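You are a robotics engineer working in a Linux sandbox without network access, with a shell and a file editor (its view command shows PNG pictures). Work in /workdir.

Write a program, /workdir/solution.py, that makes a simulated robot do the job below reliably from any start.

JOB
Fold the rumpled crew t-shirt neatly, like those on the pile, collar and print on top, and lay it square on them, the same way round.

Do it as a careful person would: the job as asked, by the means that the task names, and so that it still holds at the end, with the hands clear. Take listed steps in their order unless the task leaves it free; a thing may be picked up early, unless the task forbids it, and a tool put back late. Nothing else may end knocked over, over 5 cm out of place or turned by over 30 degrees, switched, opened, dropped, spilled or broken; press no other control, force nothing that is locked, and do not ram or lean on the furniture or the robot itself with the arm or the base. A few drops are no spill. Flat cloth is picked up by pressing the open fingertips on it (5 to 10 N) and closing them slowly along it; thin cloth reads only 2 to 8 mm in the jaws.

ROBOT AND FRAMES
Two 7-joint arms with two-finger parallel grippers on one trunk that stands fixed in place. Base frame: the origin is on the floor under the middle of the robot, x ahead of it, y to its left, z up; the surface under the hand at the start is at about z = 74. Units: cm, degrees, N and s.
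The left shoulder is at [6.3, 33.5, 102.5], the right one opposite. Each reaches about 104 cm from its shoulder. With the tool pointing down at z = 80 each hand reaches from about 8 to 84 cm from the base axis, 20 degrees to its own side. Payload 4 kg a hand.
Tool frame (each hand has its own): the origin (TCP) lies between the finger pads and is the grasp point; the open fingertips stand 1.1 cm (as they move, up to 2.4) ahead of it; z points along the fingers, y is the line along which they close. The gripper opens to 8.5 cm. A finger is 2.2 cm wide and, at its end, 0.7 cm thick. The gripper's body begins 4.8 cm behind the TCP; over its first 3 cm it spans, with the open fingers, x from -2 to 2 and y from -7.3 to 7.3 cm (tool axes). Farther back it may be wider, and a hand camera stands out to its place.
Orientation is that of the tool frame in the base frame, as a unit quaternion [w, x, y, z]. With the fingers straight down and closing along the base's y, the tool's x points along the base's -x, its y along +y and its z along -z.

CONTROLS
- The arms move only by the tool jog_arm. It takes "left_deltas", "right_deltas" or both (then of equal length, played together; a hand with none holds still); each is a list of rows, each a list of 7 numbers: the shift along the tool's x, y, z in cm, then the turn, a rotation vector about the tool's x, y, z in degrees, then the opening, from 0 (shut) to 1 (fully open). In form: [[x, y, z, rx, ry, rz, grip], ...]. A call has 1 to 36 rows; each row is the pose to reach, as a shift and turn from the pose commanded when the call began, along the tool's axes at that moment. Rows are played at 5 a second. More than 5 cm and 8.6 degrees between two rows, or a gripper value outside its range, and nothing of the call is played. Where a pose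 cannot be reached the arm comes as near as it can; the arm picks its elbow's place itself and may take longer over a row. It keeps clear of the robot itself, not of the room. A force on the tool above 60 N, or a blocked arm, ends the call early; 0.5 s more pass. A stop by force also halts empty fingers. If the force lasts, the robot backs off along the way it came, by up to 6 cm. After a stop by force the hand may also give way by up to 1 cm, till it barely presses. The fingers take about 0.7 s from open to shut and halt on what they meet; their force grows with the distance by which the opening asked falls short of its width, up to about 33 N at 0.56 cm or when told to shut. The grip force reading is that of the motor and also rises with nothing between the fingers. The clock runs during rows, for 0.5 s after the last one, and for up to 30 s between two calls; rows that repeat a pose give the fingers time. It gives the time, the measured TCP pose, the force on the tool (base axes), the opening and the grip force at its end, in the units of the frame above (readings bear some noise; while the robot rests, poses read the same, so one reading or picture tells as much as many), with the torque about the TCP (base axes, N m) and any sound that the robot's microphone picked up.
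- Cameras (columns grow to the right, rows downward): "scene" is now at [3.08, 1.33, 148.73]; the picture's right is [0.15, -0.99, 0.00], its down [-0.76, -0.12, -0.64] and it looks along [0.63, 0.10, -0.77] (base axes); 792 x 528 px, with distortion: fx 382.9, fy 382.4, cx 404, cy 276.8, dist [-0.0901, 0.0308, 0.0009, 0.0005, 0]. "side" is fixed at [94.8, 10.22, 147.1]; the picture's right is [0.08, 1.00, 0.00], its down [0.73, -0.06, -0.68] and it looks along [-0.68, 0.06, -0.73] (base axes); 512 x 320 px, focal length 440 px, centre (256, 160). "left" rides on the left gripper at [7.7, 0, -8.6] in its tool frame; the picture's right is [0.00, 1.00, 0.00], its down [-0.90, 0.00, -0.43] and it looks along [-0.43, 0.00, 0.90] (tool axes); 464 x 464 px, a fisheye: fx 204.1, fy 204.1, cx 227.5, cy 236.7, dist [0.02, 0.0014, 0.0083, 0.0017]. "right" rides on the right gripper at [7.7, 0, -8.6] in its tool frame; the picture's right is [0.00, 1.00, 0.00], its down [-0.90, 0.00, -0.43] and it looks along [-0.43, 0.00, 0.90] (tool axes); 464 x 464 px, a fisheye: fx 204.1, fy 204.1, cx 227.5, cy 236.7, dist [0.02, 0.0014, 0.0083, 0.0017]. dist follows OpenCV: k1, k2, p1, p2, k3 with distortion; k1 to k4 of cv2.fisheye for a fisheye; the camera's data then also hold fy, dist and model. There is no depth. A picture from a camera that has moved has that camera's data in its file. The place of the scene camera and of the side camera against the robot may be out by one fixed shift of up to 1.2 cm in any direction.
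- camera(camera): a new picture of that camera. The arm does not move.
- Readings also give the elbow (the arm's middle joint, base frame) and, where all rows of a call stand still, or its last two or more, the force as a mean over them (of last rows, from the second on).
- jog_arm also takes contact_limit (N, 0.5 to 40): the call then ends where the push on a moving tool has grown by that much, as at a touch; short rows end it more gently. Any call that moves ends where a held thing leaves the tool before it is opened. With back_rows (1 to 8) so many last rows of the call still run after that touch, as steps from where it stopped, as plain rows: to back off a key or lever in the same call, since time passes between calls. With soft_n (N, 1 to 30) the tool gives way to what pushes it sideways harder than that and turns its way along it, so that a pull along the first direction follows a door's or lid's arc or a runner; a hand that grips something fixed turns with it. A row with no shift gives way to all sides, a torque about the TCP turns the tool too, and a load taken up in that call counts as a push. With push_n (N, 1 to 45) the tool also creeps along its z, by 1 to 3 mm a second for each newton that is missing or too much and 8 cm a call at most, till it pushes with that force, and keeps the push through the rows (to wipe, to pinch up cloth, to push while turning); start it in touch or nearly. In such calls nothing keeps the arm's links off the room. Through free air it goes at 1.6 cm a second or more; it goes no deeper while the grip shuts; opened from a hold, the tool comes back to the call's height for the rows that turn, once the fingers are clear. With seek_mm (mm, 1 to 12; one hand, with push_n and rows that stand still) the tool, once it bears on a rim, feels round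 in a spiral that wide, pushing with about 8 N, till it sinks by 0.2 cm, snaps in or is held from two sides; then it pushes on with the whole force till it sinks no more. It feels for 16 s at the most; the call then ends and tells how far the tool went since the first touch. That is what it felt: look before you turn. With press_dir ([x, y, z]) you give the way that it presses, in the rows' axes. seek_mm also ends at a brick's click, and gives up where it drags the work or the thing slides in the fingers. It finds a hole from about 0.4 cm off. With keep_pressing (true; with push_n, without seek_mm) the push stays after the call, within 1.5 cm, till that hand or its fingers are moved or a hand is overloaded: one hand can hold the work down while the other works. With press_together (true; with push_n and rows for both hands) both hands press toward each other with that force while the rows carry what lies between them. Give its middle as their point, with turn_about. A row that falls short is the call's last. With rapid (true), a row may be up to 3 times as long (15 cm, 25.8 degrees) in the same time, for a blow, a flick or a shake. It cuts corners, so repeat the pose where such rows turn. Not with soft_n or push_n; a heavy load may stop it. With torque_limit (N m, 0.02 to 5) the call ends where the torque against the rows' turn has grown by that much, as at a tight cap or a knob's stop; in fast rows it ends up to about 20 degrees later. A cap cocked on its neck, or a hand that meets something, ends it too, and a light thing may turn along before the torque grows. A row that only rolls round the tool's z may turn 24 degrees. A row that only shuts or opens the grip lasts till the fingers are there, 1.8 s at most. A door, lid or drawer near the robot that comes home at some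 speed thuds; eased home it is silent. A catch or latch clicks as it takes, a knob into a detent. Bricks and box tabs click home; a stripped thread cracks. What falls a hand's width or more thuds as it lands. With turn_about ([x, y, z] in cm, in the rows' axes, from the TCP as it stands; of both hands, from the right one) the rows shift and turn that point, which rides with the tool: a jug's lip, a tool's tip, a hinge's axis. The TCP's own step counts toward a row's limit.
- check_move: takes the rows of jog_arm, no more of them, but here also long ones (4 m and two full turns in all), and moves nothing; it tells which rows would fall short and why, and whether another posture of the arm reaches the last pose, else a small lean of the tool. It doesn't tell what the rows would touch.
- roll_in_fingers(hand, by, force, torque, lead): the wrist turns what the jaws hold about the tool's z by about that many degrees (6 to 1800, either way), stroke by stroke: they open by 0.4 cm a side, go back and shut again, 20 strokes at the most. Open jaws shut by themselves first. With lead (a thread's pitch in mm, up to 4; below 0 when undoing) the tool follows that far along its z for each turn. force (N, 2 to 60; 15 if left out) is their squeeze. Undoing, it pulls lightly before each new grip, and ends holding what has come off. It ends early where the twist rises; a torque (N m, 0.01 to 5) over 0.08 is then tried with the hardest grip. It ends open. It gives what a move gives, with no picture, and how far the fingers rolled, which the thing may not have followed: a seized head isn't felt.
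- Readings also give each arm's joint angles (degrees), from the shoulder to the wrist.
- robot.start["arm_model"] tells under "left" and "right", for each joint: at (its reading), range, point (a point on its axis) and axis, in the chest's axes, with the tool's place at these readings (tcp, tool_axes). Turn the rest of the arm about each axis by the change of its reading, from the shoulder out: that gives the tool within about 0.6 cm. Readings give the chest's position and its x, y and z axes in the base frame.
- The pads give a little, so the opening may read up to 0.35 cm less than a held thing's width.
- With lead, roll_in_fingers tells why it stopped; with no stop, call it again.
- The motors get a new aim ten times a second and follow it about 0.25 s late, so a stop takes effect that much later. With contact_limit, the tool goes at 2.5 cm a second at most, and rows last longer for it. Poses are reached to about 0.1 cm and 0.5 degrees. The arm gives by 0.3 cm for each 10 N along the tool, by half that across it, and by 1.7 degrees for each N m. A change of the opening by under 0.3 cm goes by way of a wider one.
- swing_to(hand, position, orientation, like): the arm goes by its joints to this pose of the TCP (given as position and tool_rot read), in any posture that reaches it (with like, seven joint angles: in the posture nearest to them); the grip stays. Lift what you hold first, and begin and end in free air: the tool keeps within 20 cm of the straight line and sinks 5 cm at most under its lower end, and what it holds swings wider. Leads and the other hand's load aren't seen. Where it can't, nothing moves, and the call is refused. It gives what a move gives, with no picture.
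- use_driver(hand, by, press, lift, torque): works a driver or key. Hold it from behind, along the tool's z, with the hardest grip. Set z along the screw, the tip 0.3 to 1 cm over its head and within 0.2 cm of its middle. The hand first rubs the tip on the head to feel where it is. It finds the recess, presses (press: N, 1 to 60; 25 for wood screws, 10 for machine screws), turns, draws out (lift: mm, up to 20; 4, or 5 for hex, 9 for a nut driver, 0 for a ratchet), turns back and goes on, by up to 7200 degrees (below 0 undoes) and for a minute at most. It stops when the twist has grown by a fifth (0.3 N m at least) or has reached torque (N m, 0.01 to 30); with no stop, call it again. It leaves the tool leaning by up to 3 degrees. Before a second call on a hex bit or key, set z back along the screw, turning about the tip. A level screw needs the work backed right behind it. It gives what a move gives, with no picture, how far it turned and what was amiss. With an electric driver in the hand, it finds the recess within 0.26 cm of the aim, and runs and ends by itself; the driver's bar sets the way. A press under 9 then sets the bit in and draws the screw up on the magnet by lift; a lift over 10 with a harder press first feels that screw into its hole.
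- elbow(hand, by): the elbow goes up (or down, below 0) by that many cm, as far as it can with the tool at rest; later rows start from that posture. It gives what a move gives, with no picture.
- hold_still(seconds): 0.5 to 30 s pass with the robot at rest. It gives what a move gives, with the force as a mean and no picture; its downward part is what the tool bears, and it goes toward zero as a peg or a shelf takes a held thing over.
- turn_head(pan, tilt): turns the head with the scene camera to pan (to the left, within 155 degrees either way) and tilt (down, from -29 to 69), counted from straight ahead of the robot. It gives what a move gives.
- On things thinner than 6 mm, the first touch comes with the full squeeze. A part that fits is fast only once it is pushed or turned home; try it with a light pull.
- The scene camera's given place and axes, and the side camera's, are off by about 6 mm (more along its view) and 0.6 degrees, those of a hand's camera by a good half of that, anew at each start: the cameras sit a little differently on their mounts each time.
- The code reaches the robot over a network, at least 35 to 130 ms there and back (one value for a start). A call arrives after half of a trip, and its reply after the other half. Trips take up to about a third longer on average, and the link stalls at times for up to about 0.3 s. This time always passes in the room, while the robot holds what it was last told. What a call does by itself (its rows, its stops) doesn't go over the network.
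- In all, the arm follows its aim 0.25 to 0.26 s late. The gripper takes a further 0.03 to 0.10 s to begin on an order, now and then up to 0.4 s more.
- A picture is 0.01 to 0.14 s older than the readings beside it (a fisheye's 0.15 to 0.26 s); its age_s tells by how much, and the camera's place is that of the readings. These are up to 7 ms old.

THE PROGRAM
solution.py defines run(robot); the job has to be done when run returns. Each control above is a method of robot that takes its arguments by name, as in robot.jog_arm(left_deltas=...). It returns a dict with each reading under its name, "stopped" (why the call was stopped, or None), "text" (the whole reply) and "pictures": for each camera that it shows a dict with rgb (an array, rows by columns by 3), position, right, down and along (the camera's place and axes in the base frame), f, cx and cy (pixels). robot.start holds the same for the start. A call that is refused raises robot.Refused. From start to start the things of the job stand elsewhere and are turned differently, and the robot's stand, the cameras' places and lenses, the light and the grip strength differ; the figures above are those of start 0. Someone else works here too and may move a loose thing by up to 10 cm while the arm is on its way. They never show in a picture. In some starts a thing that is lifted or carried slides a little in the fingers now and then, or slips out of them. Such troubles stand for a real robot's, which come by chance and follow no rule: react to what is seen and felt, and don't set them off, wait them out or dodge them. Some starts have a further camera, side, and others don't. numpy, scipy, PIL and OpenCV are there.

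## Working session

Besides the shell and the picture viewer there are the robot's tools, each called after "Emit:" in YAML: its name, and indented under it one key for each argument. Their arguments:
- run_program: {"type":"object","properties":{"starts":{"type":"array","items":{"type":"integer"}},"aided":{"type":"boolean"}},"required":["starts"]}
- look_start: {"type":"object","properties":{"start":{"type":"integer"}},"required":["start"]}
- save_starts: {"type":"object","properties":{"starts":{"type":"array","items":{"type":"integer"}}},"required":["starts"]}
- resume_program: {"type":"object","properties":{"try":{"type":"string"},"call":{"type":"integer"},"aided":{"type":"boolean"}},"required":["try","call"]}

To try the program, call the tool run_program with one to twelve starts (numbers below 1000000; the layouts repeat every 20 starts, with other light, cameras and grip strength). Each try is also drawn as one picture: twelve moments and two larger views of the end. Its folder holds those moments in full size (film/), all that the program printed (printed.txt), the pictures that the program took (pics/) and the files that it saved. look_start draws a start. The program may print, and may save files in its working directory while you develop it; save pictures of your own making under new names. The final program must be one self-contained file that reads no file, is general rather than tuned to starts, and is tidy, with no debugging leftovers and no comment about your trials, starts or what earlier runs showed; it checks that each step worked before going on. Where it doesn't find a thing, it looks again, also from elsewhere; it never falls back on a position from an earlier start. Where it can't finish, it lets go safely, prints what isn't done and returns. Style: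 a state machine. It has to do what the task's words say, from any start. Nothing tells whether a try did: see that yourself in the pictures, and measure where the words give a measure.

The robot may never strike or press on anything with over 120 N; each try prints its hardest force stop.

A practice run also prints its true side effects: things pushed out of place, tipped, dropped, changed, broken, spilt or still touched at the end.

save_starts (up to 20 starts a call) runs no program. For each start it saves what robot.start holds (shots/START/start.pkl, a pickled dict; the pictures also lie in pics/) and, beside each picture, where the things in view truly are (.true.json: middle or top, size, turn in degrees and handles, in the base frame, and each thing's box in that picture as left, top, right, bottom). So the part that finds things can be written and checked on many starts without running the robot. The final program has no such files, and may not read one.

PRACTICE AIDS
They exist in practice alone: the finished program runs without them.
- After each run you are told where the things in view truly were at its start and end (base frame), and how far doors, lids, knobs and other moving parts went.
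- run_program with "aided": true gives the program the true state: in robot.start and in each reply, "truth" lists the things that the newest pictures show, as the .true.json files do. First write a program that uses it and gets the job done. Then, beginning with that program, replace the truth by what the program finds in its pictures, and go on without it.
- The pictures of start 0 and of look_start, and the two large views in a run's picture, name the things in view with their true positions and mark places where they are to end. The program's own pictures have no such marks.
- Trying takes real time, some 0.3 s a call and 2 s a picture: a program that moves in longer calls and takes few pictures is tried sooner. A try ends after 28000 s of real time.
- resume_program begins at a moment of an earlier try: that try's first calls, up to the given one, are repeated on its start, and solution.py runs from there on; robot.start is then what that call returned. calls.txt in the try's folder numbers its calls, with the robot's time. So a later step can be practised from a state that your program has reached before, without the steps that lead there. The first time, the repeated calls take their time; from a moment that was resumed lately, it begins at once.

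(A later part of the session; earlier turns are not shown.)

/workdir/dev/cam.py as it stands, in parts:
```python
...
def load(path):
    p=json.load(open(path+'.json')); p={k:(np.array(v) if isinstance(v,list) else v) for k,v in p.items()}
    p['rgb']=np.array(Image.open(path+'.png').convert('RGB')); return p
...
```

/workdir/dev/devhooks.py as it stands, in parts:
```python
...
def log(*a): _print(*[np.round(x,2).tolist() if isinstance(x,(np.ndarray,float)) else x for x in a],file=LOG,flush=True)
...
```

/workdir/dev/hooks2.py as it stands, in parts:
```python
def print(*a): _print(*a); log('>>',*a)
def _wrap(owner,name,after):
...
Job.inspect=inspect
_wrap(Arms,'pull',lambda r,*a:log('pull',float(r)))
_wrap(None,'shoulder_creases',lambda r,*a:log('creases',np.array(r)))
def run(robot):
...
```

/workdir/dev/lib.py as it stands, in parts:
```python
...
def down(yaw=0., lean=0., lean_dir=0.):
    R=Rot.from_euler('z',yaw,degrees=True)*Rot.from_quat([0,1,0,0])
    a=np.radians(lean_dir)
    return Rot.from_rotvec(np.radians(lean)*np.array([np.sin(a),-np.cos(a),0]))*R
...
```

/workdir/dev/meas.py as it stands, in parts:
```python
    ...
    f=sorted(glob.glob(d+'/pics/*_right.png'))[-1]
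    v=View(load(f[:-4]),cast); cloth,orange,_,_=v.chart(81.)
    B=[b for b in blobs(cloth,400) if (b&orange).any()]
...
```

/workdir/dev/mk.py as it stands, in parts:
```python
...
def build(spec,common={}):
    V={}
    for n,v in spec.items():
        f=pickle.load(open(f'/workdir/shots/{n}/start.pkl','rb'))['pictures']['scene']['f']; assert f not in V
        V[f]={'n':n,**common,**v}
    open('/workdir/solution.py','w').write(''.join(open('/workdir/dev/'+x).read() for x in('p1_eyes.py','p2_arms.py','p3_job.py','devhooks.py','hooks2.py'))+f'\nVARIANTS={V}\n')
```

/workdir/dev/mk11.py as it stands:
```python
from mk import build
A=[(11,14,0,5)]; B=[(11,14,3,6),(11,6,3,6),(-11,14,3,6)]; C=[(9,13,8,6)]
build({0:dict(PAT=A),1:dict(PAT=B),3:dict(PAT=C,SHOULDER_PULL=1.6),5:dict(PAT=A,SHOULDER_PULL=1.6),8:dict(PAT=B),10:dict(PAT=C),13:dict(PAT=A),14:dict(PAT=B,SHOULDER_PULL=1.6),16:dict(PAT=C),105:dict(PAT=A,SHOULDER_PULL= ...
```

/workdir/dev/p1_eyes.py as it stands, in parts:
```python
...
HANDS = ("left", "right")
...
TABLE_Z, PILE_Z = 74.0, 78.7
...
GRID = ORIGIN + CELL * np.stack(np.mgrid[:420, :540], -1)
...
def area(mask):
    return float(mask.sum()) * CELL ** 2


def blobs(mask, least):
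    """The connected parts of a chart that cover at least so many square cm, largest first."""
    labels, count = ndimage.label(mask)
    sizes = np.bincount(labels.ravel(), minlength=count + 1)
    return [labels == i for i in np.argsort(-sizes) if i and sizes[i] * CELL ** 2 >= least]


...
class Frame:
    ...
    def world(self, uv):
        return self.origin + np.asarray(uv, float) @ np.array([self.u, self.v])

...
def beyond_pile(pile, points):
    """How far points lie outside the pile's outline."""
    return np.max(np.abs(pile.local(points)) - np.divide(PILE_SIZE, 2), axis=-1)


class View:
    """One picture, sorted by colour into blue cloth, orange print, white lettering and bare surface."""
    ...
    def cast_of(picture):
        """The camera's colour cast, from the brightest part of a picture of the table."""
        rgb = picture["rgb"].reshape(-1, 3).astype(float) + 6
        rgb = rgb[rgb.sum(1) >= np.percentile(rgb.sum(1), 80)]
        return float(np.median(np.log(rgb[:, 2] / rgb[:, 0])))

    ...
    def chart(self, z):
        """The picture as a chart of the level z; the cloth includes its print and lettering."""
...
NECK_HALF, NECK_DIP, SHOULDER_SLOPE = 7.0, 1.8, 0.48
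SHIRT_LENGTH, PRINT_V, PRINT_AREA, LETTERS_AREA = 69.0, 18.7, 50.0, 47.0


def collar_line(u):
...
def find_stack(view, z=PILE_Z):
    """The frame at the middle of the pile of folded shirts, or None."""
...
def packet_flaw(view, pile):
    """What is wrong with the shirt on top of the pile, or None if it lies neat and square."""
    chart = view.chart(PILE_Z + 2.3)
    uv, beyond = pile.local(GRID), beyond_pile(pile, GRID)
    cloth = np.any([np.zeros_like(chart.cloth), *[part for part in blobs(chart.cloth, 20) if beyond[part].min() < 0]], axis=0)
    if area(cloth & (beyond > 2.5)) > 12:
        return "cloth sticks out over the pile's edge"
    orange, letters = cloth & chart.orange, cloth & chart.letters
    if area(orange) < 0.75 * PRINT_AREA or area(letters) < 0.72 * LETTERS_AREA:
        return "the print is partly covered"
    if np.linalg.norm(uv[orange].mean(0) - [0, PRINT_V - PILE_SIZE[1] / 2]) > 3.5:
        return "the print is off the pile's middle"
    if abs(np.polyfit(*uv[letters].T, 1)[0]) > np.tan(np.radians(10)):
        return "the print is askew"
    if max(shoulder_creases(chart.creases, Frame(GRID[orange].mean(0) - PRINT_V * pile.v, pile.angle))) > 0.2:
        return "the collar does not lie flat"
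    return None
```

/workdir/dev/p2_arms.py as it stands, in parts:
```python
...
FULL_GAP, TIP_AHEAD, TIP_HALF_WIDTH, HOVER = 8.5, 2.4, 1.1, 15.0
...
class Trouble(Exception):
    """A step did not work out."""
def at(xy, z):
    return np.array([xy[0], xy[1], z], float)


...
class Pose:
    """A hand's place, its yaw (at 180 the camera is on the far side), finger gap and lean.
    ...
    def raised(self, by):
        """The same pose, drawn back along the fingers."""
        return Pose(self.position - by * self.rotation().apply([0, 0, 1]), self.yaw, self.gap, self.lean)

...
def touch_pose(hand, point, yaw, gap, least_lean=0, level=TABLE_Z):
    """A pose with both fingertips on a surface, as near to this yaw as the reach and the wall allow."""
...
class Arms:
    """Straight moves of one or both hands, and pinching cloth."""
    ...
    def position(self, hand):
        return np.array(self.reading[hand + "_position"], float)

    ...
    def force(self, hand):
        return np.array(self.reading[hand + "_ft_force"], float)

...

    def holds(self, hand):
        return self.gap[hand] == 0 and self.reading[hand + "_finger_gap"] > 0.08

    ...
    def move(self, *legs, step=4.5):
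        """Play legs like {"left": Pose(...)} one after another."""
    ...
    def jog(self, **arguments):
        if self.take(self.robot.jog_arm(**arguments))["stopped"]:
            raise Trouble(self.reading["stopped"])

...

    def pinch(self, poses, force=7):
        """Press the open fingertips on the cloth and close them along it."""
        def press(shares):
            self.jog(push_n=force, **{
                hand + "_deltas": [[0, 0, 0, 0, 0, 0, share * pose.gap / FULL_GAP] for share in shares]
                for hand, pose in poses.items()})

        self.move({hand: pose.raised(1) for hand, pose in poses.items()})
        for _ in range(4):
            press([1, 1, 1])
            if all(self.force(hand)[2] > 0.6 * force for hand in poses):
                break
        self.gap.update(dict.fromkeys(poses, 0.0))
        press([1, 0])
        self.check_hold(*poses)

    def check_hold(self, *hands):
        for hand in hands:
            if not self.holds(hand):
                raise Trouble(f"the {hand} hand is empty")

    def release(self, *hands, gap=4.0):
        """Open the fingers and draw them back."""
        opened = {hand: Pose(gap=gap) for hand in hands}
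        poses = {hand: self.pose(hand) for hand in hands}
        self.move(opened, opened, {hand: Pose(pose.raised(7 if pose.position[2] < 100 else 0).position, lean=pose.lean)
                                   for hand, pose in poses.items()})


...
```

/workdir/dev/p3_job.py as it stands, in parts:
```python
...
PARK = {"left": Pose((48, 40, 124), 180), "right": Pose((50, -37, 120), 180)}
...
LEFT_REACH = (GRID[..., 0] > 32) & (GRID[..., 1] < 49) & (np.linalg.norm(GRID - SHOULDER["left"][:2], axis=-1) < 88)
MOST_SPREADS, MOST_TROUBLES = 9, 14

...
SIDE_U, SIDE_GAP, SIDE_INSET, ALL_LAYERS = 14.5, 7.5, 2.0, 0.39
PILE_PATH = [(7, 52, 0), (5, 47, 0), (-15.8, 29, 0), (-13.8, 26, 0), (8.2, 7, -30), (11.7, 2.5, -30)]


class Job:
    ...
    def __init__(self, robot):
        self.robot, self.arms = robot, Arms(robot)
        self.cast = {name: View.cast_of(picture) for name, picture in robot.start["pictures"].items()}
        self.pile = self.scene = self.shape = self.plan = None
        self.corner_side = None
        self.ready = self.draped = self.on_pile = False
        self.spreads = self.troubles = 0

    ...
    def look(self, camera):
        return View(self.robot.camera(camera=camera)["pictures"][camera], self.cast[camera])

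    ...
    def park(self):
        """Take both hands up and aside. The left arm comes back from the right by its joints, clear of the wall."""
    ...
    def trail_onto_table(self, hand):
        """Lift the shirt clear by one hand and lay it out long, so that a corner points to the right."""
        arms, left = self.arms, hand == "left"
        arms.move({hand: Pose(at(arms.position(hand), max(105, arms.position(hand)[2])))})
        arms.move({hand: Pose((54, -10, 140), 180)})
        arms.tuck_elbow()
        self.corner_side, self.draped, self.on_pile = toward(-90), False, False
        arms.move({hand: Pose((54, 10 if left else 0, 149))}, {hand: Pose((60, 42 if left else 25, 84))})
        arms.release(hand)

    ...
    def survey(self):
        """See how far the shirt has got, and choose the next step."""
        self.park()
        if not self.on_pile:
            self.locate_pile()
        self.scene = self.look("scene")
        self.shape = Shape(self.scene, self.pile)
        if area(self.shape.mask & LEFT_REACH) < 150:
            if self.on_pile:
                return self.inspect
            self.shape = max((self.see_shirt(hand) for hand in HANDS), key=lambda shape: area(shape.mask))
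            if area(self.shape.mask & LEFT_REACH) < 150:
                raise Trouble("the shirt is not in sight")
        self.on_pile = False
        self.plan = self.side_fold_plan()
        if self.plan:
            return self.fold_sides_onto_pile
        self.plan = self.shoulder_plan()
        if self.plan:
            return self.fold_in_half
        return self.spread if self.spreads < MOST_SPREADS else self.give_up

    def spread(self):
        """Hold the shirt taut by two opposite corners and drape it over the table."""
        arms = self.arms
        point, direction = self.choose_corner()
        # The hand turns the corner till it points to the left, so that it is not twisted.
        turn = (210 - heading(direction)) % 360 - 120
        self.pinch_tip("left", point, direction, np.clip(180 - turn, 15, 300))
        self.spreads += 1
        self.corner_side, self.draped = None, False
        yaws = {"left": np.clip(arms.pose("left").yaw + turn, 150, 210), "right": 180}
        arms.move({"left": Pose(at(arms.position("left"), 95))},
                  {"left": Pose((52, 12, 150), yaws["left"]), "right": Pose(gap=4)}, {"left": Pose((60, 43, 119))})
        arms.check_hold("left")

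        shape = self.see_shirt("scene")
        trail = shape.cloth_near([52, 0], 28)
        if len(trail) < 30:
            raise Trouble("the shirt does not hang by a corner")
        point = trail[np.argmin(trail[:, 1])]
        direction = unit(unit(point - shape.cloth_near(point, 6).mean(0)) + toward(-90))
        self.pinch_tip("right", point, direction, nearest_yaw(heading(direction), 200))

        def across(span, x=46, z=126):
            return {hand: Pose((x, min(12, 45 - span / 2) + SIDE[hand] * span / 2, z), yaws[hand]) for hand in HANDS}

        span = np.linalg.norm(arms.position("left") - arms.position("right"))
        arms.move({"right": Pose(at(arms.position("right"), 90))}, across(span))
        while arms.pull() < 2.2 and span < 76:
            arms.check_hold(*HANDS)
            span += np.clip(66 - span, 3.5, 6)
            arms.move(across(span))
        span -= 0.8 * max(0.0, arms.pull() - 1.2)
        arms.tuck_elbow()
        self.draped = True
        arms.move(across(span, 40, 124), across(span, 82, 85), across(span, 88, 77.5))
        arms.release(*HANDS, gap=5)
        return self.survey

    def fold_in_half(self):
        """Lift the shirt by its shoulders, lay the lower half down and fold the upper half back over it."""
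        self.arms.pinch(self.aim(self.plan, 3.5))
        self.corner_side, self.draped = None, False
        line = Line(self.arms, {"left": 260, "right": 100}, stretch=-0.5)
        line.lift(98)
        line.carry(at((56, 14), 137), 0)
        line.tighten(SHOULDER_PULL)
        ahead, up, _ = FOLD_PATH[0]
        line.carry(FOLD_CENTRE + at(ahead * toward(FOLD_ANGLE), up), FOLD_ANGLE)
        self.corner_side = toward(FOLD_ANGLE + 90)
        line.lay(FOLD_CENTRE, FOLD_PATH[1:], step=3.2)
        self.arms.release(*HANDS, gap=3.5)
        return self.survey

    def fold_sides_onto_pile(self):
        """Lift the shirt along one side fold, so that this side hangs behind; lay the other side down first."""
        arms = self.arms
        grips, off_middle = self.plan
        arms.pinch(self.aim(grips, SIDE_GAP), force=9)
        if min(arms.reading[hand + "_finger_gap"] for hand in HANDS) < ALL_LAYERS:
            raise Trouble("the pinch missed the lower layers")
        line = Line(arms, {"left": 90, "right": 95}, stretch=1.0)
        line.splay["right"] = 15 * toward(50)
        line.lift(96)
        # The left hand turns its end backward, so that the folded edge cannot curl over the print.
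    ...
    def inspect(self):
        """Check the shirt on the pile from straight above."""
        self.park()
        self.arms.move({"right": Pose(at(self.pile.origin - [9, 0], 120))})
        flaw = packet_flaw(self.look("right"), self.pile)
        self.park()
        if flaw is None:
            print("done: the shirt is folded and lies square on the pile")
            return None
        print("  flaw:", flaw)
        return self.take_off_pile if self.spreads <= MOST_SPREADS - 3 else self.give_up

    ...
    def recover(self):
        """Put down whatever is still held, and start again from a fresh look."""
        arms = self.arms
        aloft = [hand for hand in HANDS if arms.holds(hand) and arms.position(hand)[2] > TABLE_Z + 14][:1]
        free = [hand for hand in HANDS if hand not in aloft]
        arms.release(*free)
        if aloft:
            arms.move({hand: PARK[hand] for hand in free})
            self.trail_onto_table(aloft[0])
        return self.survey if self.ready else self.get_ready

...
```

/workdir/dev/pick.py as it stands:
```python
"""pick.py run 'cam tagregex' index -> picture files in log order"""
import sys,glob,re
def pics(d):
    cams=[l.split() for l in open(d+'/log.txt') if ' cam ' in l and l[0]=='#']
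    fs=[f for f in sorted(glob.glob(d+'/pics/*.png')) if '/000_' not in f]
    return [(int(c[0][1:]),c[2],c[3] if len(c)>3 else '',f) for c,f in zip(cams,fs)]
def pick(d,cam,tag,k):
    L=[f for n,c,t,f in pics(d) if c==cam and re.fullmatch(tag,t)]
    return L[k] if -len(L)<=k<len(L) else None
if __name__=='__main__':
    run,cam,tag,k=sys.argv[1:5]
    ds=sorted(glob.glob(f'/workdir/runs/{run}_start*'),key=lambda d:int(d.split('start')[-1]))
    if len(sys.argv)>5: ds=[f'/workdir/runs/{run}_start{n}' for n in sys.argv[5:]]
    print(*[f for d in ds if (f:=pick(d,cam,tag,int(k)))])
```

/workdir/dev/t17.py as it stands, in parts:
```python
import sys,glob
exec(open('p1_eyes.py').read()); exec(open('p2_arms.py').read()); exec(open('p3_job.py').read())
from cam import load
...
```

View /tmp/a.png

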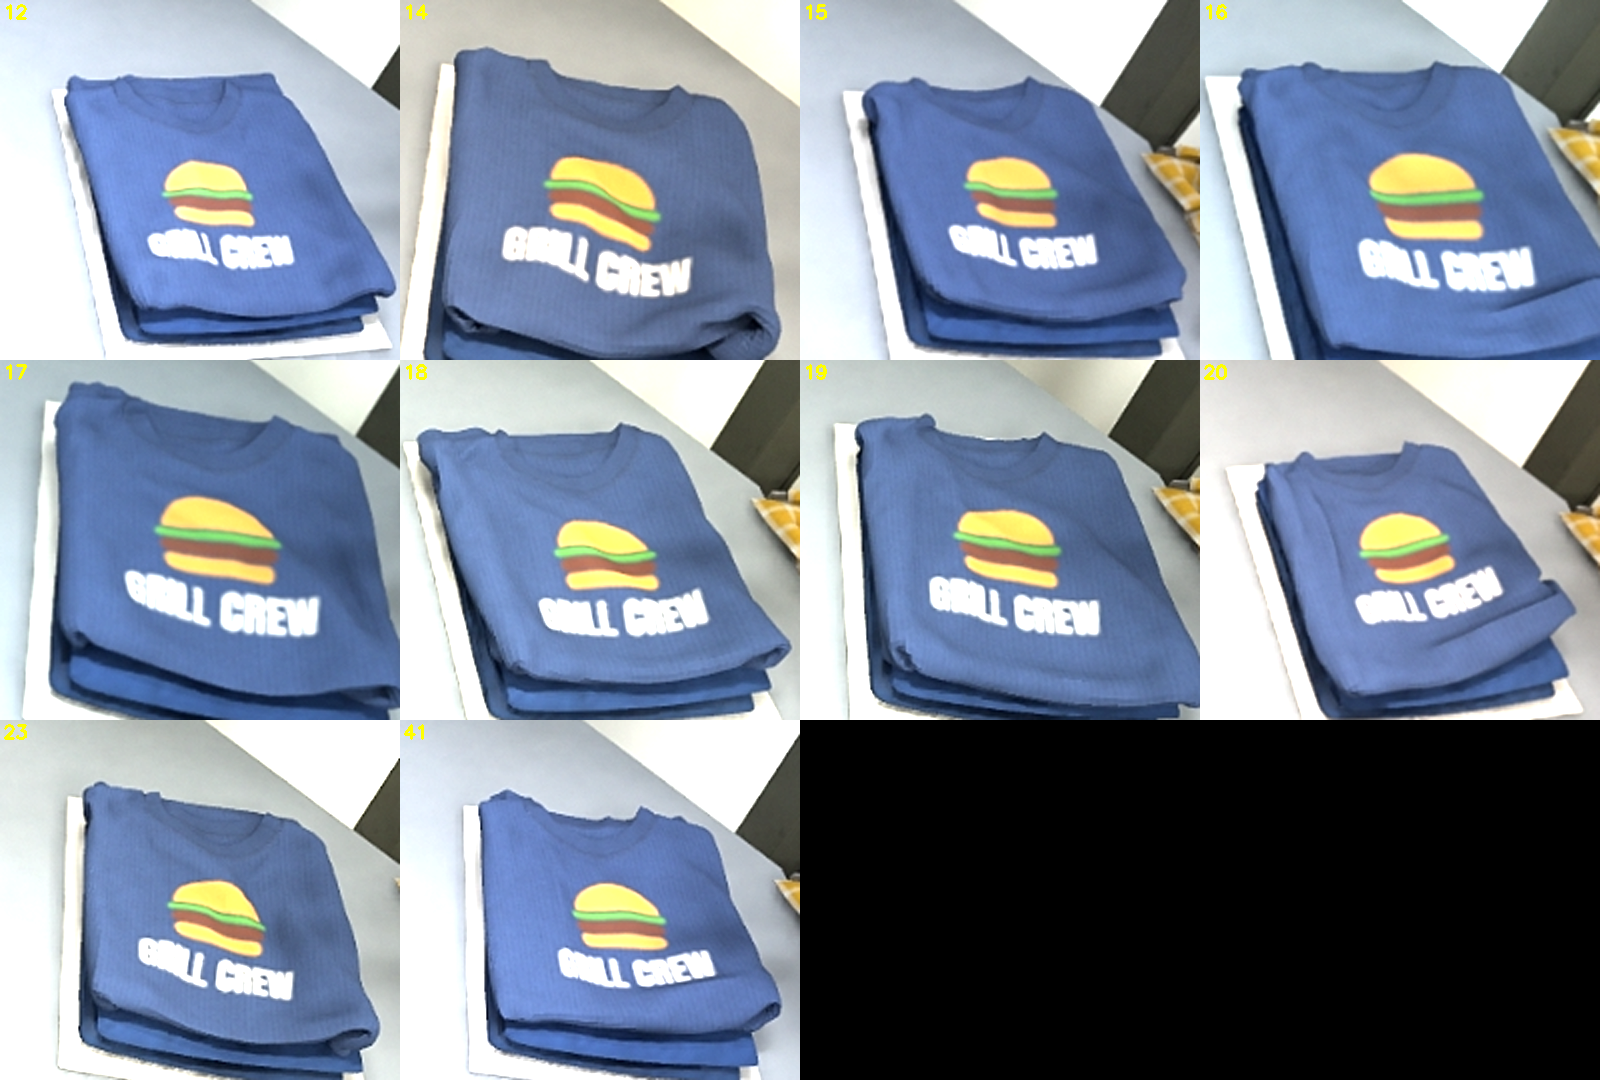

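```bash
cd /workdir/dev; sed -i 's/cloth,orange,_,_=v.chart(81.)/cloth,orange=v.chart(81.)[:2]/' meas.py; python3 meas.py 011; grep -B3 -A6 "trouble" ../runs/011_start16/log.txt | sed 's/real=[0-9]* //; s/q\[[^]]*\]//g' | cut -c1-260; grep -h -E "^(fold|collar)" ../runs/011_start*/log.txt | cut -c1-100
```

```text
0 u [-14.7  14.6] v [-16.3  16.7] box [-15.6 -17.4] [15.  17.1] print [-0.5  1.5] 50 area 966
1 u [-14.7  14. ] v [-15.2  16.6] box [-15.4 -16.3] [14.4 17. ] print [-0.2  0.5] 49 area 921
3 u [-14.3  14.8] v [-15.6  17.7] box [-14.7 -16.6] [16.  18.6] print [-0.5  0.6] 51 area 978
5 u [-13.8  14.3] v [-16.3  16.4] box [-14.4 -17.6] [14.6 17.1] print [0.  0.1] 49 area 920
8 u [-14.8  14.2] v [-16.6  16.4] box [-15.3 -17.9] [15.2 16.8] print [-0.7 -1. ] 50 area 957
10 u [-14.2  14.7] v [-17.8  16.6] box [-14.7 -19.3] [15. 17.] print [-0.3 -1.2] 50 area 990
13 u [-14.6  14.4] v [-16.5  16.7] box [-15.2 -17.9] [14.7 17.6] print [-0.3 -0.1] 47 area 964
14 u [-14.4  13.9] v [-15.7  16.4] box [-15.1 -17.1] [14.2 16.8] print [-0.3 -0.4] 55 area 913
16 u [-14.2  14.9] v [-16.   16.6] box [-14.9 -17.6] [15.1 17.6] print [ 0.3 -0.8] 49 area 951
105 u [-15.3  14.3] v [-15.4  17.6] box [-16.1 -16.6] [14.6 18.8] print [-0.8  0.5] 50 area 983
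106 u [-14.4  15. ] v [-15.4  17.1] box [-14.9 -16.4] [16.1 18.1] print [-0.6 -0.3] 48 area 970
1007 u [-14.3  14.5] v [-15.8  16.7] box [-14.8 -17.1] [14.8 17.8] print [-0.5  0.1] 45 area 941
      own [[44.4, 6.3, 74.2], [52.5, 26.8, 75.7], [61.8, 43.9, 117.3], [56.7, 23.6, 74.1]] neck [66.6, 40.9, 85.0] open 0.19 top 118.2
#25 jog_a t=54.0 spread | l [54.7, 41.9, 121.4] F[-0.3, -1.4, 0.8] gap 0.36  | r [47.2, -1.9, 103.4] F[0.3, -1.6, 4.2] gap 0.04  ey=36 STOP stopped in row 9 (right hand): the held thing left the tool; the commanded pose is now the measured one 
      own [[49.2, -0.3, 74.5], [51.9, 26.6, 76.4], [56.6, 42.8, 119.9], [56.5, 24.8, 74.1]] neck [62.6, 42.3, 87.7] open 0.22 top 120.7
>>   trouble: stopped in row 9 (right hand): the held thing left the tool; the commanded pose is now the measured one
>> recover
#26 jog_a t=55.8 release<recover | l [54.7, 42.1, 121.3] F[-0.1, 0.1, -1.2] gap 0.36  | r [47.2, -1.8, 103.0] F[-0.3, -0.4, 0.4] gap 4.0  ey=36  
      own [[49.2, -0.2, 74.4], [51.8, 26.6, 76.4], [56.6, 43.0, 119.7], [56.5, 24.9, 74.1]] neck [62.8, 41.8, 87.6] open 0.22 top 120.6
#27 jog_a t=59.0 recover | l [54.7, 42.1, 121.3] F[0.7, -0.3, -1.2] gap 0.36  | r [50.3, -36.9, 119.9] F[-0.6, 0.8, -0.4] gap 4.0  ey=36  
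      own [[49.2, -0.2, 74.4], [51.8, 26.6, 76.4], [56.6, 43.0, 119.7], [56.5, 24.9, 74.1]] neck [62.8, 41.8, 87.6] open 0.22 top 120.6
#28 jog_a t=59.8 trail_onto_table<recover | l [54.7, 42.0, 121.4] F[0.3, 0.3, -1.4] gap 0.36  | r [50.3, -36.9, 119.9] F[0.8, -0.6, 0.6] gap 4.0  ey=36  
--
      own [[66.7, -29.5, 78.9], [63.0, -40.8, 78.9], [57.2, -36.5, 79.4], [56.7, -41.2, 80.1]] neck [67.5, -37.7, 79.1] open 0.29 top 83.0
#179 jog_a t=367.6 inspect | l [48.0, 40.2, 124.1] F[-0.6, 1.5, 0.7] gap 3.52  | r [40.0, -49.2, 86.1] F[0.0, 0.5, -0.4] gap 8.04  ey=34 STOP stopped in row 3 (right hand): the held thing left the tool; the commanded pose is now the measured one 
      own [[66.7, -29.5, 78.9], [63.0, -40.7, 78.9], [57.3, -36.5, 79.4], [56.7, -41.2, 80.1]] neck [67.5, -37.7, 79.1] open 0.29 top 83.6
>>   trouble: stopped in row 3 (right hand): the held thing left the tool; the commanded pose is now the measured one
>> recover
#180 jog_a t=369.6 release<recover | l [48.0, 40.0, 124.0] F[-0.6, 0.2, 0.0] gap 4.01  | r [39.8, -49.4, 92.7] F[0.0, 0.1, -0.2] gap 4.05  ey=35  
>> survey
#181 jog_a t=372.6 park<survey | l [48.0, 40.0, 124.0] F[0.9, -0.8, 0.5] gap 4.01  | r [50.3, -36.8, 120.4] F[-0.3, -0.2, -1.1] gap 4.05  ey=34  
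#182 cam scene survey
>> inspect
fold [52.03, 19.66] -3.92 39.33 area 2350.56 print 54.81
collar [56.76, 33.58] -46.36 0.42 area 2350.56 print 54.81 [-0.41, 20.61]
fold [43.58, 4.69] 41.26 34.86 area 1762.81 print 52.62
fold [51.8, 21.03] -3.34 40.28 area 2290.56 print 56.94
collar [56.9, 33.65] -45.09 0.15 area 2290.56 print 56.94 [-0.08, 19.29]
fold [42.86, 4.89] 40.05 35.69 area 1716.38 print 53.88
collar [74.7, 40.74] -69.24 0.66 area 2223.0 print 53.25 [-9.96, 23.86]
collar [60.12, 21.3] -29.39 0.37 area 1880.25 print 55.44 [-0.48, 20.48]
fold [42.58, 3.24] 40.43 35.81 area 1857.0 print 54.44
collar [56.37, 31.27] -44.62 0.11 area 2462.38 print 51.69 [-0.29, 19.26]
fold [43.22, 4.34] 41.08 36.16 area 1789.75 print 50.44
collar [58.38, 33.06] -44.82 0.17 area 2420.06 print 53.44 [-0.58, 19.36]
fold [43.53, 3.75] 41.56 36.76 area 1814.44 print 51.38
collar [57.76, 29.32] -41.36 0.1 area 2335.12 print 51.25 [-0.86, 19.53]
fold [44.38, 3.76] 40.32 33.67 area 1699.31 print 50.5
fold [65.74, 19.46] 1.44 25.54 area 1631.75 print 49.06
collar [70.48, 30.85] -39.76 0.32 area 1631.75 print 49.06 [0.54, 17.71]
fold [42.08, 2.86] 40.55 37.4 area 1709.12 print 49.38
collar [57.94, 32.99] -44.78 0.12 area 2416.0 print 49.62 [-0.48, 19.0]
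fold [43.68, 6.04] 41.0 36.49 area 1803.56 print 50.44
fold [52.9, 17.17] -2.02 38.8 area 2194.94 print 56.81
collar [57.03, 30.17] -41.79 0.21 area 2194.94 print 56.81 [-0.48, 19.96]
fold [41.95, 4.21] 39.72 35.25 area 1698.62 print 53.31
fold [65.55, -11.93] -0.5 27.06 area 1998.62 print 63.19
collar [59.89, -12.58] 31.76 0.55 area 1998.62 print 63.19 [-12.41, 20.97]
collar [49.5, -2.24] 2.91 0.53 area 2231.56 print 8.06 [6.69, 43.54]
collar [60.82, -7.66] 40.63 0.19 area 2018.94 print 9.62 [-1.13, 13.25]
fold [42.56, 2.85] 41.4 36.81 area 1752.44 print 52.62
collar [56.74, 30.85] -44.54 0.08 area 2373.62 print 51.06 [-0.45, 18.9]
fold [41.06, 4.73] 39.42 36.37 area 1769.0 print 50.88
fold [53.68, 17.61] -2.23 39.77 area 2352.19 print 51.75
collar [58.13, 31.39] -43.74 0.5 area 2352.19 print 51.75 [-0.63, 20.31]
fold [43.76, 3.8] 40.94 36.31 area 1840.25 print 53.19
collar [57.17, 32.5] -46.75 0.11 area 2374.69 print 52.0 [-0.65, 18.98]
fold [42.46, 4.06] 39.71 36.34 area 1702.44 print 53.25
```

View /tmp/a.png

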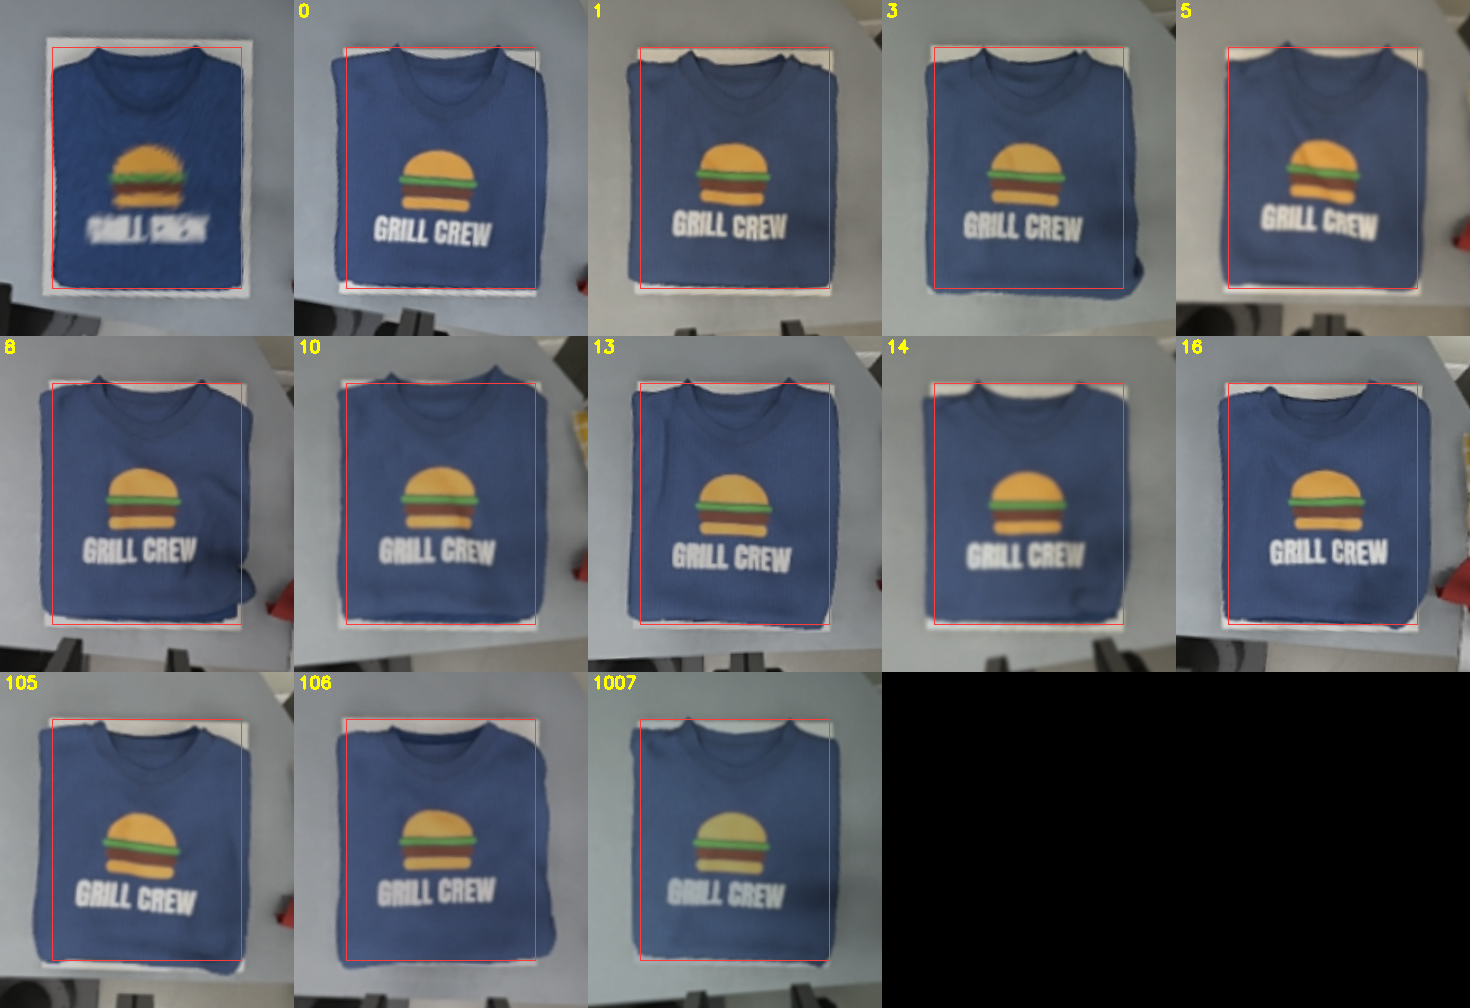

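```bash
cd /workdir/dev; cp p1_eyes.py p1_v11.py; cp p2_arms.py p2_v11.py; cp p3_job.py p3_v11.py; cat > sub.py <<'EOF'
def sub(f,pairs):
    s=open(f).read()
    for a,b in pairs:
        assert s.count(a)==1,(f,a,s.count(a)); s=s.replace(a,b)
    open(f,'w').write(s)
EOF
python3 - <<'EOF'
from sub import sub
s=open('p2_arms.py').read()
old=s[s.index('    def pinch(self'):s.index('    def check_hold')]
sub('p2_arms.py',[(old,'''    def push(self, poses, force, openings):
        """Keep up a push along the fingers while they go through these shares of their gap."""
        self.jog(push_n=force, **{
            hand + "_deltas": [[0, 0, 0, 0, 0, 0, share * pose.gap / FULL_GAP] for share in openings]
            for hand, pose in poses.items()})

    def press(self, poses, force):
        """Set the open fingertips on the cloth and press on it."""
        self.move({hand: pose.raised(1) for hand, pose in poses.items()})
        for _ in range(4):
            self.push(poses, force, [1, 1, 1])
            if all(self.force(hand)[2] > 0.6 * force for hand in poses):
                break

    def pinch(self, poses, force=7):
        """Press the open fingertips on the cloth and close them along it."""
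        self.press(poses, force)
        self.gap.update(dict.fromkeys(poses, 0.0))
        self.push(poses, force, [1, 0])
        self.check_hold(*poses)

''')])
sub('p3_job.py',[
('MOST_SPREADS, MOST_TROUBLES = 9, 14','MOST_SPREADS, MOST_TROUBLES = 15, 16'),
('MOST_SPREADS - 3','MOST_SPREADS - 5'),
('''(11.7, 2.5, -30)]
''','''(11.7, 2.5, -30)]
PAT_SPOTS = [(11, 14), (-11, 14), (-11, -9), (11, -9)]
'''),
('''        self.corner_side = None
        self.ready = self.draped = self.on_pile = False
''','''        self.corner_side = self.corner_yaw = None
        self.ready = self.fresh_corner = self.draped = self.on_pile = False
'''),
('return self.spread if self.spreads <','return self.take_corner if self.spreads <'),
('''    def spread(self):
        """Hold the shirt taut by two opposite corners and drape it over the table."""
        arms = self.arms
        point, direction''','''    def take_corner(self):
        """Pinch a corner of the shirt with the left hand."""
        point, direction'''),
('''        self.spreads += 1
        self.corner_side, self.draped = None, False
        yaws = {"left": np.clip(arms.pose("left").yaw + turn, 150, 210), "right": 180}
        arms.move({"left": Pose(at(arms.position("left"), 95))},
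                  {"left": Pose((52, 12, 150), yaws["left"]), "right": Pose(gap=4)}, {"left": Pose((60, 43, 119))})
''','''        self.corner_yaw = np.clip(self.arms.pose("left").yaw + turn, 150, 210)
        self.corner_side, self.draped, self.fresh_corner = None, False, True
        return self.spread

    def spread(self):
        """Let the opposite corner trail out, take it too, pull the shirt taut and drape it over the table."""
        arms, yaws = self.arms, {"left": self.corner_yaw, "right": 180}
        self.spreads += 1
        arms.move({"left": arms.above("left", 95)},
                  {"left": Pose((52, 12, 150), yaws["left"]), "right": Pose(gap=4)}, {"left": Pose((60, 43, 119))})
'''),
('''arms.move({"right": Pose(at(arms.position("right"), 90))}, across(span))''','''arms.move({"right": arms.above("right", 90)}, across(span))'''),
('''        self.draped = True
        arms.move(across''','''        self.draped, self.fresh_corner = True, False
        arms.move(across'''),
('''arms.move({hand: Pose(at(arms.position(hand), max(105, arms.position(hand)[2])))})''','''arms.move({hand: arms.above(hand, 105)})'''),
('''        arms.release(*HANDS, gap=3.5)
        return self.inspect
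''','''        arms.release(*HANDS, gap=3.5)
        return self.pat_flat

    def pat_flat(self):
        """Press the corners of the folded shirt down."""
        self.park()
        for spot in PAT_SPOTS:
            pose = touch_pose("right", self.pile.world(spot), 180, 3.0, level=PILE_Z + 0.5)
            self.arms.move({"right": pose.raised(9)})
            self.arms.press({"right": pose}, force=6)
            self.arms.move({"right": pose.raised(9)})
        return self.inspect
'''),
('''        """Check the shirt on the pile from straight above."""
        self.park()
''','''        """Check the shirt on the pile from straight above."""
'''),
('''        """Put down whatever is still held, and start again from a fresh look."""
        arms = self.arms
''','''        """Put down whatever is still held, and start again from a fresh look; a good corner gets a second try."""
        arms = self.arms
        again, self.fresh_corner = self.fresh_corner and arms.holds("left"), False
        if again:
            arms.release("right")
            arms.move({"right": PARK["right"]})
            return self.spread
'''),
])
sub('p2_arms.py',[('''    def holds(self, hand):''','''    def above(self, hand, z):
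        """The pose straight above the hand that is at least so high."""
        return Pose(at(self.position(hand), max(z, self.position(hand)[2])))

    def holds(self, hand):''')])
s=open('hooks2.py').read()
a,b=s.index('PAT=[]\n'),s.index("_wrap(Arms,'pull'")
s=s[:a]+'''SLIP=None
_pull0=Arms.pull
def _pull(s,*a):
    global SLIP
    if SLIP and not a:
        h=SLIP; SLIP=None; s.move(*[{h:Pose(gap=3)}]*2); raise Trouble('injected slip')
    return _pull0(s,*a)
Arms.pull=_pull
'''+s[b:]
s=s.replace("log('creases',np.array(r))","log('creases',np.array(r,float))")
open('hooks2.py','w').write(s)
open('mk12.py','w').write('''from mk import build
build({2:dict(SLIP='right'),7:dict(SLIP='right'),9:dict(SLIP='left'),11:dict(DROP=(['left'],0)),17:dict(DROP=(['left','right'],70))},{})
''')
EOF
python3 mk12.py; for a in "0 56 -30 -10 1" "7 51 -39 11 1" "9 51 -39 -11 1"; do python3 dry.py $a | uniq | cut -c1-140; done; grep -h "inspect" ../runs/011_start14/log.txt | grep jog_a | sed 's/real=[0-9]* //; s/q\[[^]]*\]//g; s/| l [^|]*|/|/' | cut -c1-120
```

```text
get ready
survey
take corner
  corner [90. 45.]
spread
survey
fold in half
survey
fold sides onto pile
  !! arms near 17.9 L 1.9 [47.0, -9.0, 119.0] R 1.4 [54.0, -24.0, 124.0] tcp [42.0, -22.0, 91.0] relbow [41.0, -29.0, 126.0]
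  !! arms near 16.3 L 2.2 [47.0, -0.0, 109.0] R 1.2 [52.0, -15.0, 115.0] tcp [44.0, -11.0, 89.0] relbow [44.0, -18.0, 113.0]
pat flat
inspect
done: the shirt is folded and lies square on the pile
get ready
survey
take corner
  corner [90. 45.]
spread
  trouble: injected slip
recover
spread
survey
fold in half
survey
fold sides onto pile
  !! arms near 15.8 L 2.7 [33.0, -27.0, 138.0] R 1.3 [28.0, -37.0, 149.0] tcp [34.0, -33.0, 132.0] relbow [19.0, -38.0, 142.0]
  !! arms near 13.3 L 2.3 [36.0, -37.0, 117.0] R 0.7 [26.0, -44.0, 123.0] tcp [38.0, -54.0, 106.0] relbow [34.0, -48.0, 130.0]
pat flat
inspect
done: the shirt is folded and lies square on the pile
get ready
survey
take corner
  corner [90. 45.]
spread
  trouble: injected slip
recover
survey
fold in half
survey
fold sides onto pile
  !! arms near 15.7 L 2.7 [35.0, -43.0, 113.0] R 0.6 [21.0, -45.0, 121.0] tcp [33.0, -50.0, 109.0] relbow [30.0, -51.0, 132.0]
pat flat
inspect
done: the shirt is folded and lies square on the pile
#72 jog_a t=149.2 park<inspect<inspect | r [49.8, -37.4, 120.2] F[0.2, -0.7, -0.1] gap 3.52  ey=29  
#74 jog_a t=152.7 park<inspect<inspect | r [50.1, -37.0, 120.0] F[0.1, -0.6, -0.3] gap 3.52  ey=35  
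#75 jog_a t=153.7 inspect<inspect | r [47.0, -30.4, 120.0] F[-0.9, -0.2, -0.4] gap 3.52  ey=35  
#77 jog_a t=155.5 park<inspect<inspect | r [50.1, -36.9, 119.9] F[-0.5, -0.4, 0.5] gap 3.52  ey=35  
#79 jog_a t=157.3 hover<inspect | r [40.4, -39.0, 97.5] F[-0.1, 0.5, 0.3] gap 3.03  ey=35  
#80 jog_a t=160.3 inspect | r [40.4, -39.1, 82.8] F[-0.3, -0.6, 1.3] gap 3.03  ey=35  
#81 jog_a t=161.8 inspect | r [40.4, -39.1, 82.3] F[0.2, -1.2, 3.5] gap 3.04  ey=35  
#82 jog_a t=163.4 inspect | r [40.4, -39.1, 82.1] F[-1.1, -0.1, 4.5] gap 3.04  ey=35  
#83 jog_a t=164.7 inspect | r [40.5, -39.0, 97.6] F[-0.2, 0.5, 0.3] gap 3.02  ey=35  
#85 jog_a t=168.0 hover<inspect | r [48.4, -40.1, 97.3] F[-0.4, 0.2, 0.2] gap 3.02  ey=35  
#86 jog_a t=170.3 inspect | r [48.4, -40.5, 82.6] F[0.4, -0.4, 1.0] gap 3.02  ey=35  
#87 jog_a t=171.8 inspect | r [48.4, -40.4, 82.1] F[0.2, -0.2, 3.8] gap 3.02  ey=35  
#88 jog_a t=174.0 inspect | r [48.3, -40.6, 97.0] F[0.3, -0.1, -0.6] gap 3.02  ey=35  
#90 jog_a t=177.3 hover<inspect | r [44.3, -17.1, 98.0] F[1.0, 0.1, -0.2] gap 3.02  ey=35  
#91 jog_a t=179.4 inspect | r [44.2, -17.4, 82.6] F[0.1, -0.1, 0.1] gap 3.02  ey=35  
#92 jog_a t=181.0 inspect | r [44.3, -17.3, 82.1] F[0.4, -0.3, 3.2] gap 3.09  ey=35  
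#93 jog_a t=182.5 inspect | r [44.3, -17.3, 82.0] F[-1.8, -0.4, 5.7] gap 3.09  ey=35  
#94 jog_a t=183.9 inspect | r [43.9, -17.6, 97.3] F[0.4, -0.1, -1.1] gap 3.05  ey=35  
#96 jog_a t=187.4 park<inspect<inspect | r [49.9, -37.3, 120.2] F[1.0, 1.5, 0.7] gap 3.05  ey=35  
#97 jog_a t=188.3 inspect<inspect | r [47.2, -30.4, 120.0] F[0.5, -0.2, -0.4] gap 3.05  ey=35  
#99 jog_a t=189.4 park<inspect<inspect | r [50.4, -36.9, 119.7] F[0.4, 0.4, 0.4] gap 3.05  ey=35  
```

```bash
cd /workdir/dev; python3 - <<'EOF'
from sub import sub
sub('p1_eyes.py',[
('''    if area(cloth & (beyond > 2.5)) > 12:''','''    if area(cloth & (beyond > -0.5)) < 5:
        return MISSING
    if area(cloth & (beyond > 2.5)) > 12:'''),
('''50.0, 47.0
''','''50.0, 47.0
MISSING = "nothing new lies on the pile"
'''),
])
sub('p3_job.py',[('''return self.take_off_pile if self.spreads <= MOST_SPREADS - 5 else self.give_up''','''return self.give_up if flaw == MISSING or self.spreads > MOST_SPREADS - 5 else self.take_off_pile''')])
EOF
cat > t18.py <<'EOF'
import sys,glob
exec(open('p1_eyes.py').read())
from cam import load
from pick import pick,pics
for d in sorted(sum([glob.glob(f'/workdir/runs/{r}_start*') for r in sys.argv[1:]],[])):
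    P=pics(d); V=lambda f,c:View(load(f[:-4]),View.cast_of(load(d+'/pics/000_'+c)))
    pile=find_stack(V(pick(d,'right','locate_pile.*',0),'right')); out=[]
    for f in (pick(d,'right','locate_pile.*',1),pick(d,'right','inspect.*',-1)):
        if not f: continue
        v=V(f,'right'); b=beyond_pile(pile,GRID); c=[p for p in blobs(v.chart(81).cloth,300) if b[p].min()<-8][0]
        out+=[round(area(c)),round(area(c&(b>-.5))),round(area(c&(b>0))),round(area(c&(b>.3))),packet_flaw(v,pile),'|']
    print(d[-11:],*out)
EOF
python3 t18.py 010 011
```

```text
010_start12 797 6 0 0 cloth sticks out over the pile's edge | 960 107 75 57 None |
010_start13 813 0 0 0 nothing new lies on the pile |
010_start14 2345 1557 1552 1549 cloth sticks out over the pile's edge | 907 65 36 19 None |
010_start15 784 0 0 0 nothing new lies on the pile | 914 83 52 35 None |
010_start16 811 1 0 0 nothing new lies on the pile | 934 90 57 42 None |
010_start17 815 3 0 0 nothing new lies on the pile | 971 118 75 56 None |
010_start18 791 0 0 0 nothing new lies on the pile | 925 88 58 42 None |
010_start19 793 0 0 0 nothing new lies on the pile | 922 105 67 49 None |
010_start20 795 0 0 0 nothing new lies on the pile | 900 71 40 24 None |
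010_start22 799 1 0 0 nothing new lies on the pile | 939 103 70 55 the collar does not lie flat |
010_start23 804 0 0 0 cloth sticks out over the pile's edge | 946 96 65 47 None |
010_start41 803 1 0 0 nothing new lies on the pile | 949 114 82 65 None |
/011_start0 799 2 0 0 cloth sticks out over the pile's edge | 966 118 80 62 None |
/011_start1 794 1 0 0 cloth sticks out over the pile's edge | 921 96 64 46 None |
011_start10 816 2 0 0 nothing new lies on the pile | 990 122 79 56 None |
1_start1007 786 1 0 0 cloth sticks out over the pile's edge | 941 101 64 46 None |
11_start105 833 6 0 0 None | 983 150 108 85 None |
11_start106 803 2 0 0 cloth sticks out over the pile's edge | 970 136 93 71 None |
011_start13 808 1 0 0 nothing new lies on the pile | 964 111 73 53 None |
011_start14 780 3 0 0 cloth sticks out over the pile's edge | 913 81 52 34 None |
011_start16 810 1 0 0 nothing new lies on the pile | 951 110 75 56 None |
/011_start3 815 3 0 0 cloth sticks out over the pile's edge | 978 142 98 71 None |
/011_start5 780 0 0 0 nothing new lies on the pile | 920 76 42 25 None |
/011_start8 809 0 0 0 nothing new lies on the pile | 957 108 76 58 None |
```

```bash
cd /workdir/dev; sed -i 's/(beyond > -0.5)) < 5:/(beyond > -0.5)) < 20:/' p1_eyes.py; python3 mk12.py; python3 dry.py 0 56 -30 -10 1 | tail -2
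```

```text
inspect
done: the shirt is folded and lies square on the pile
```

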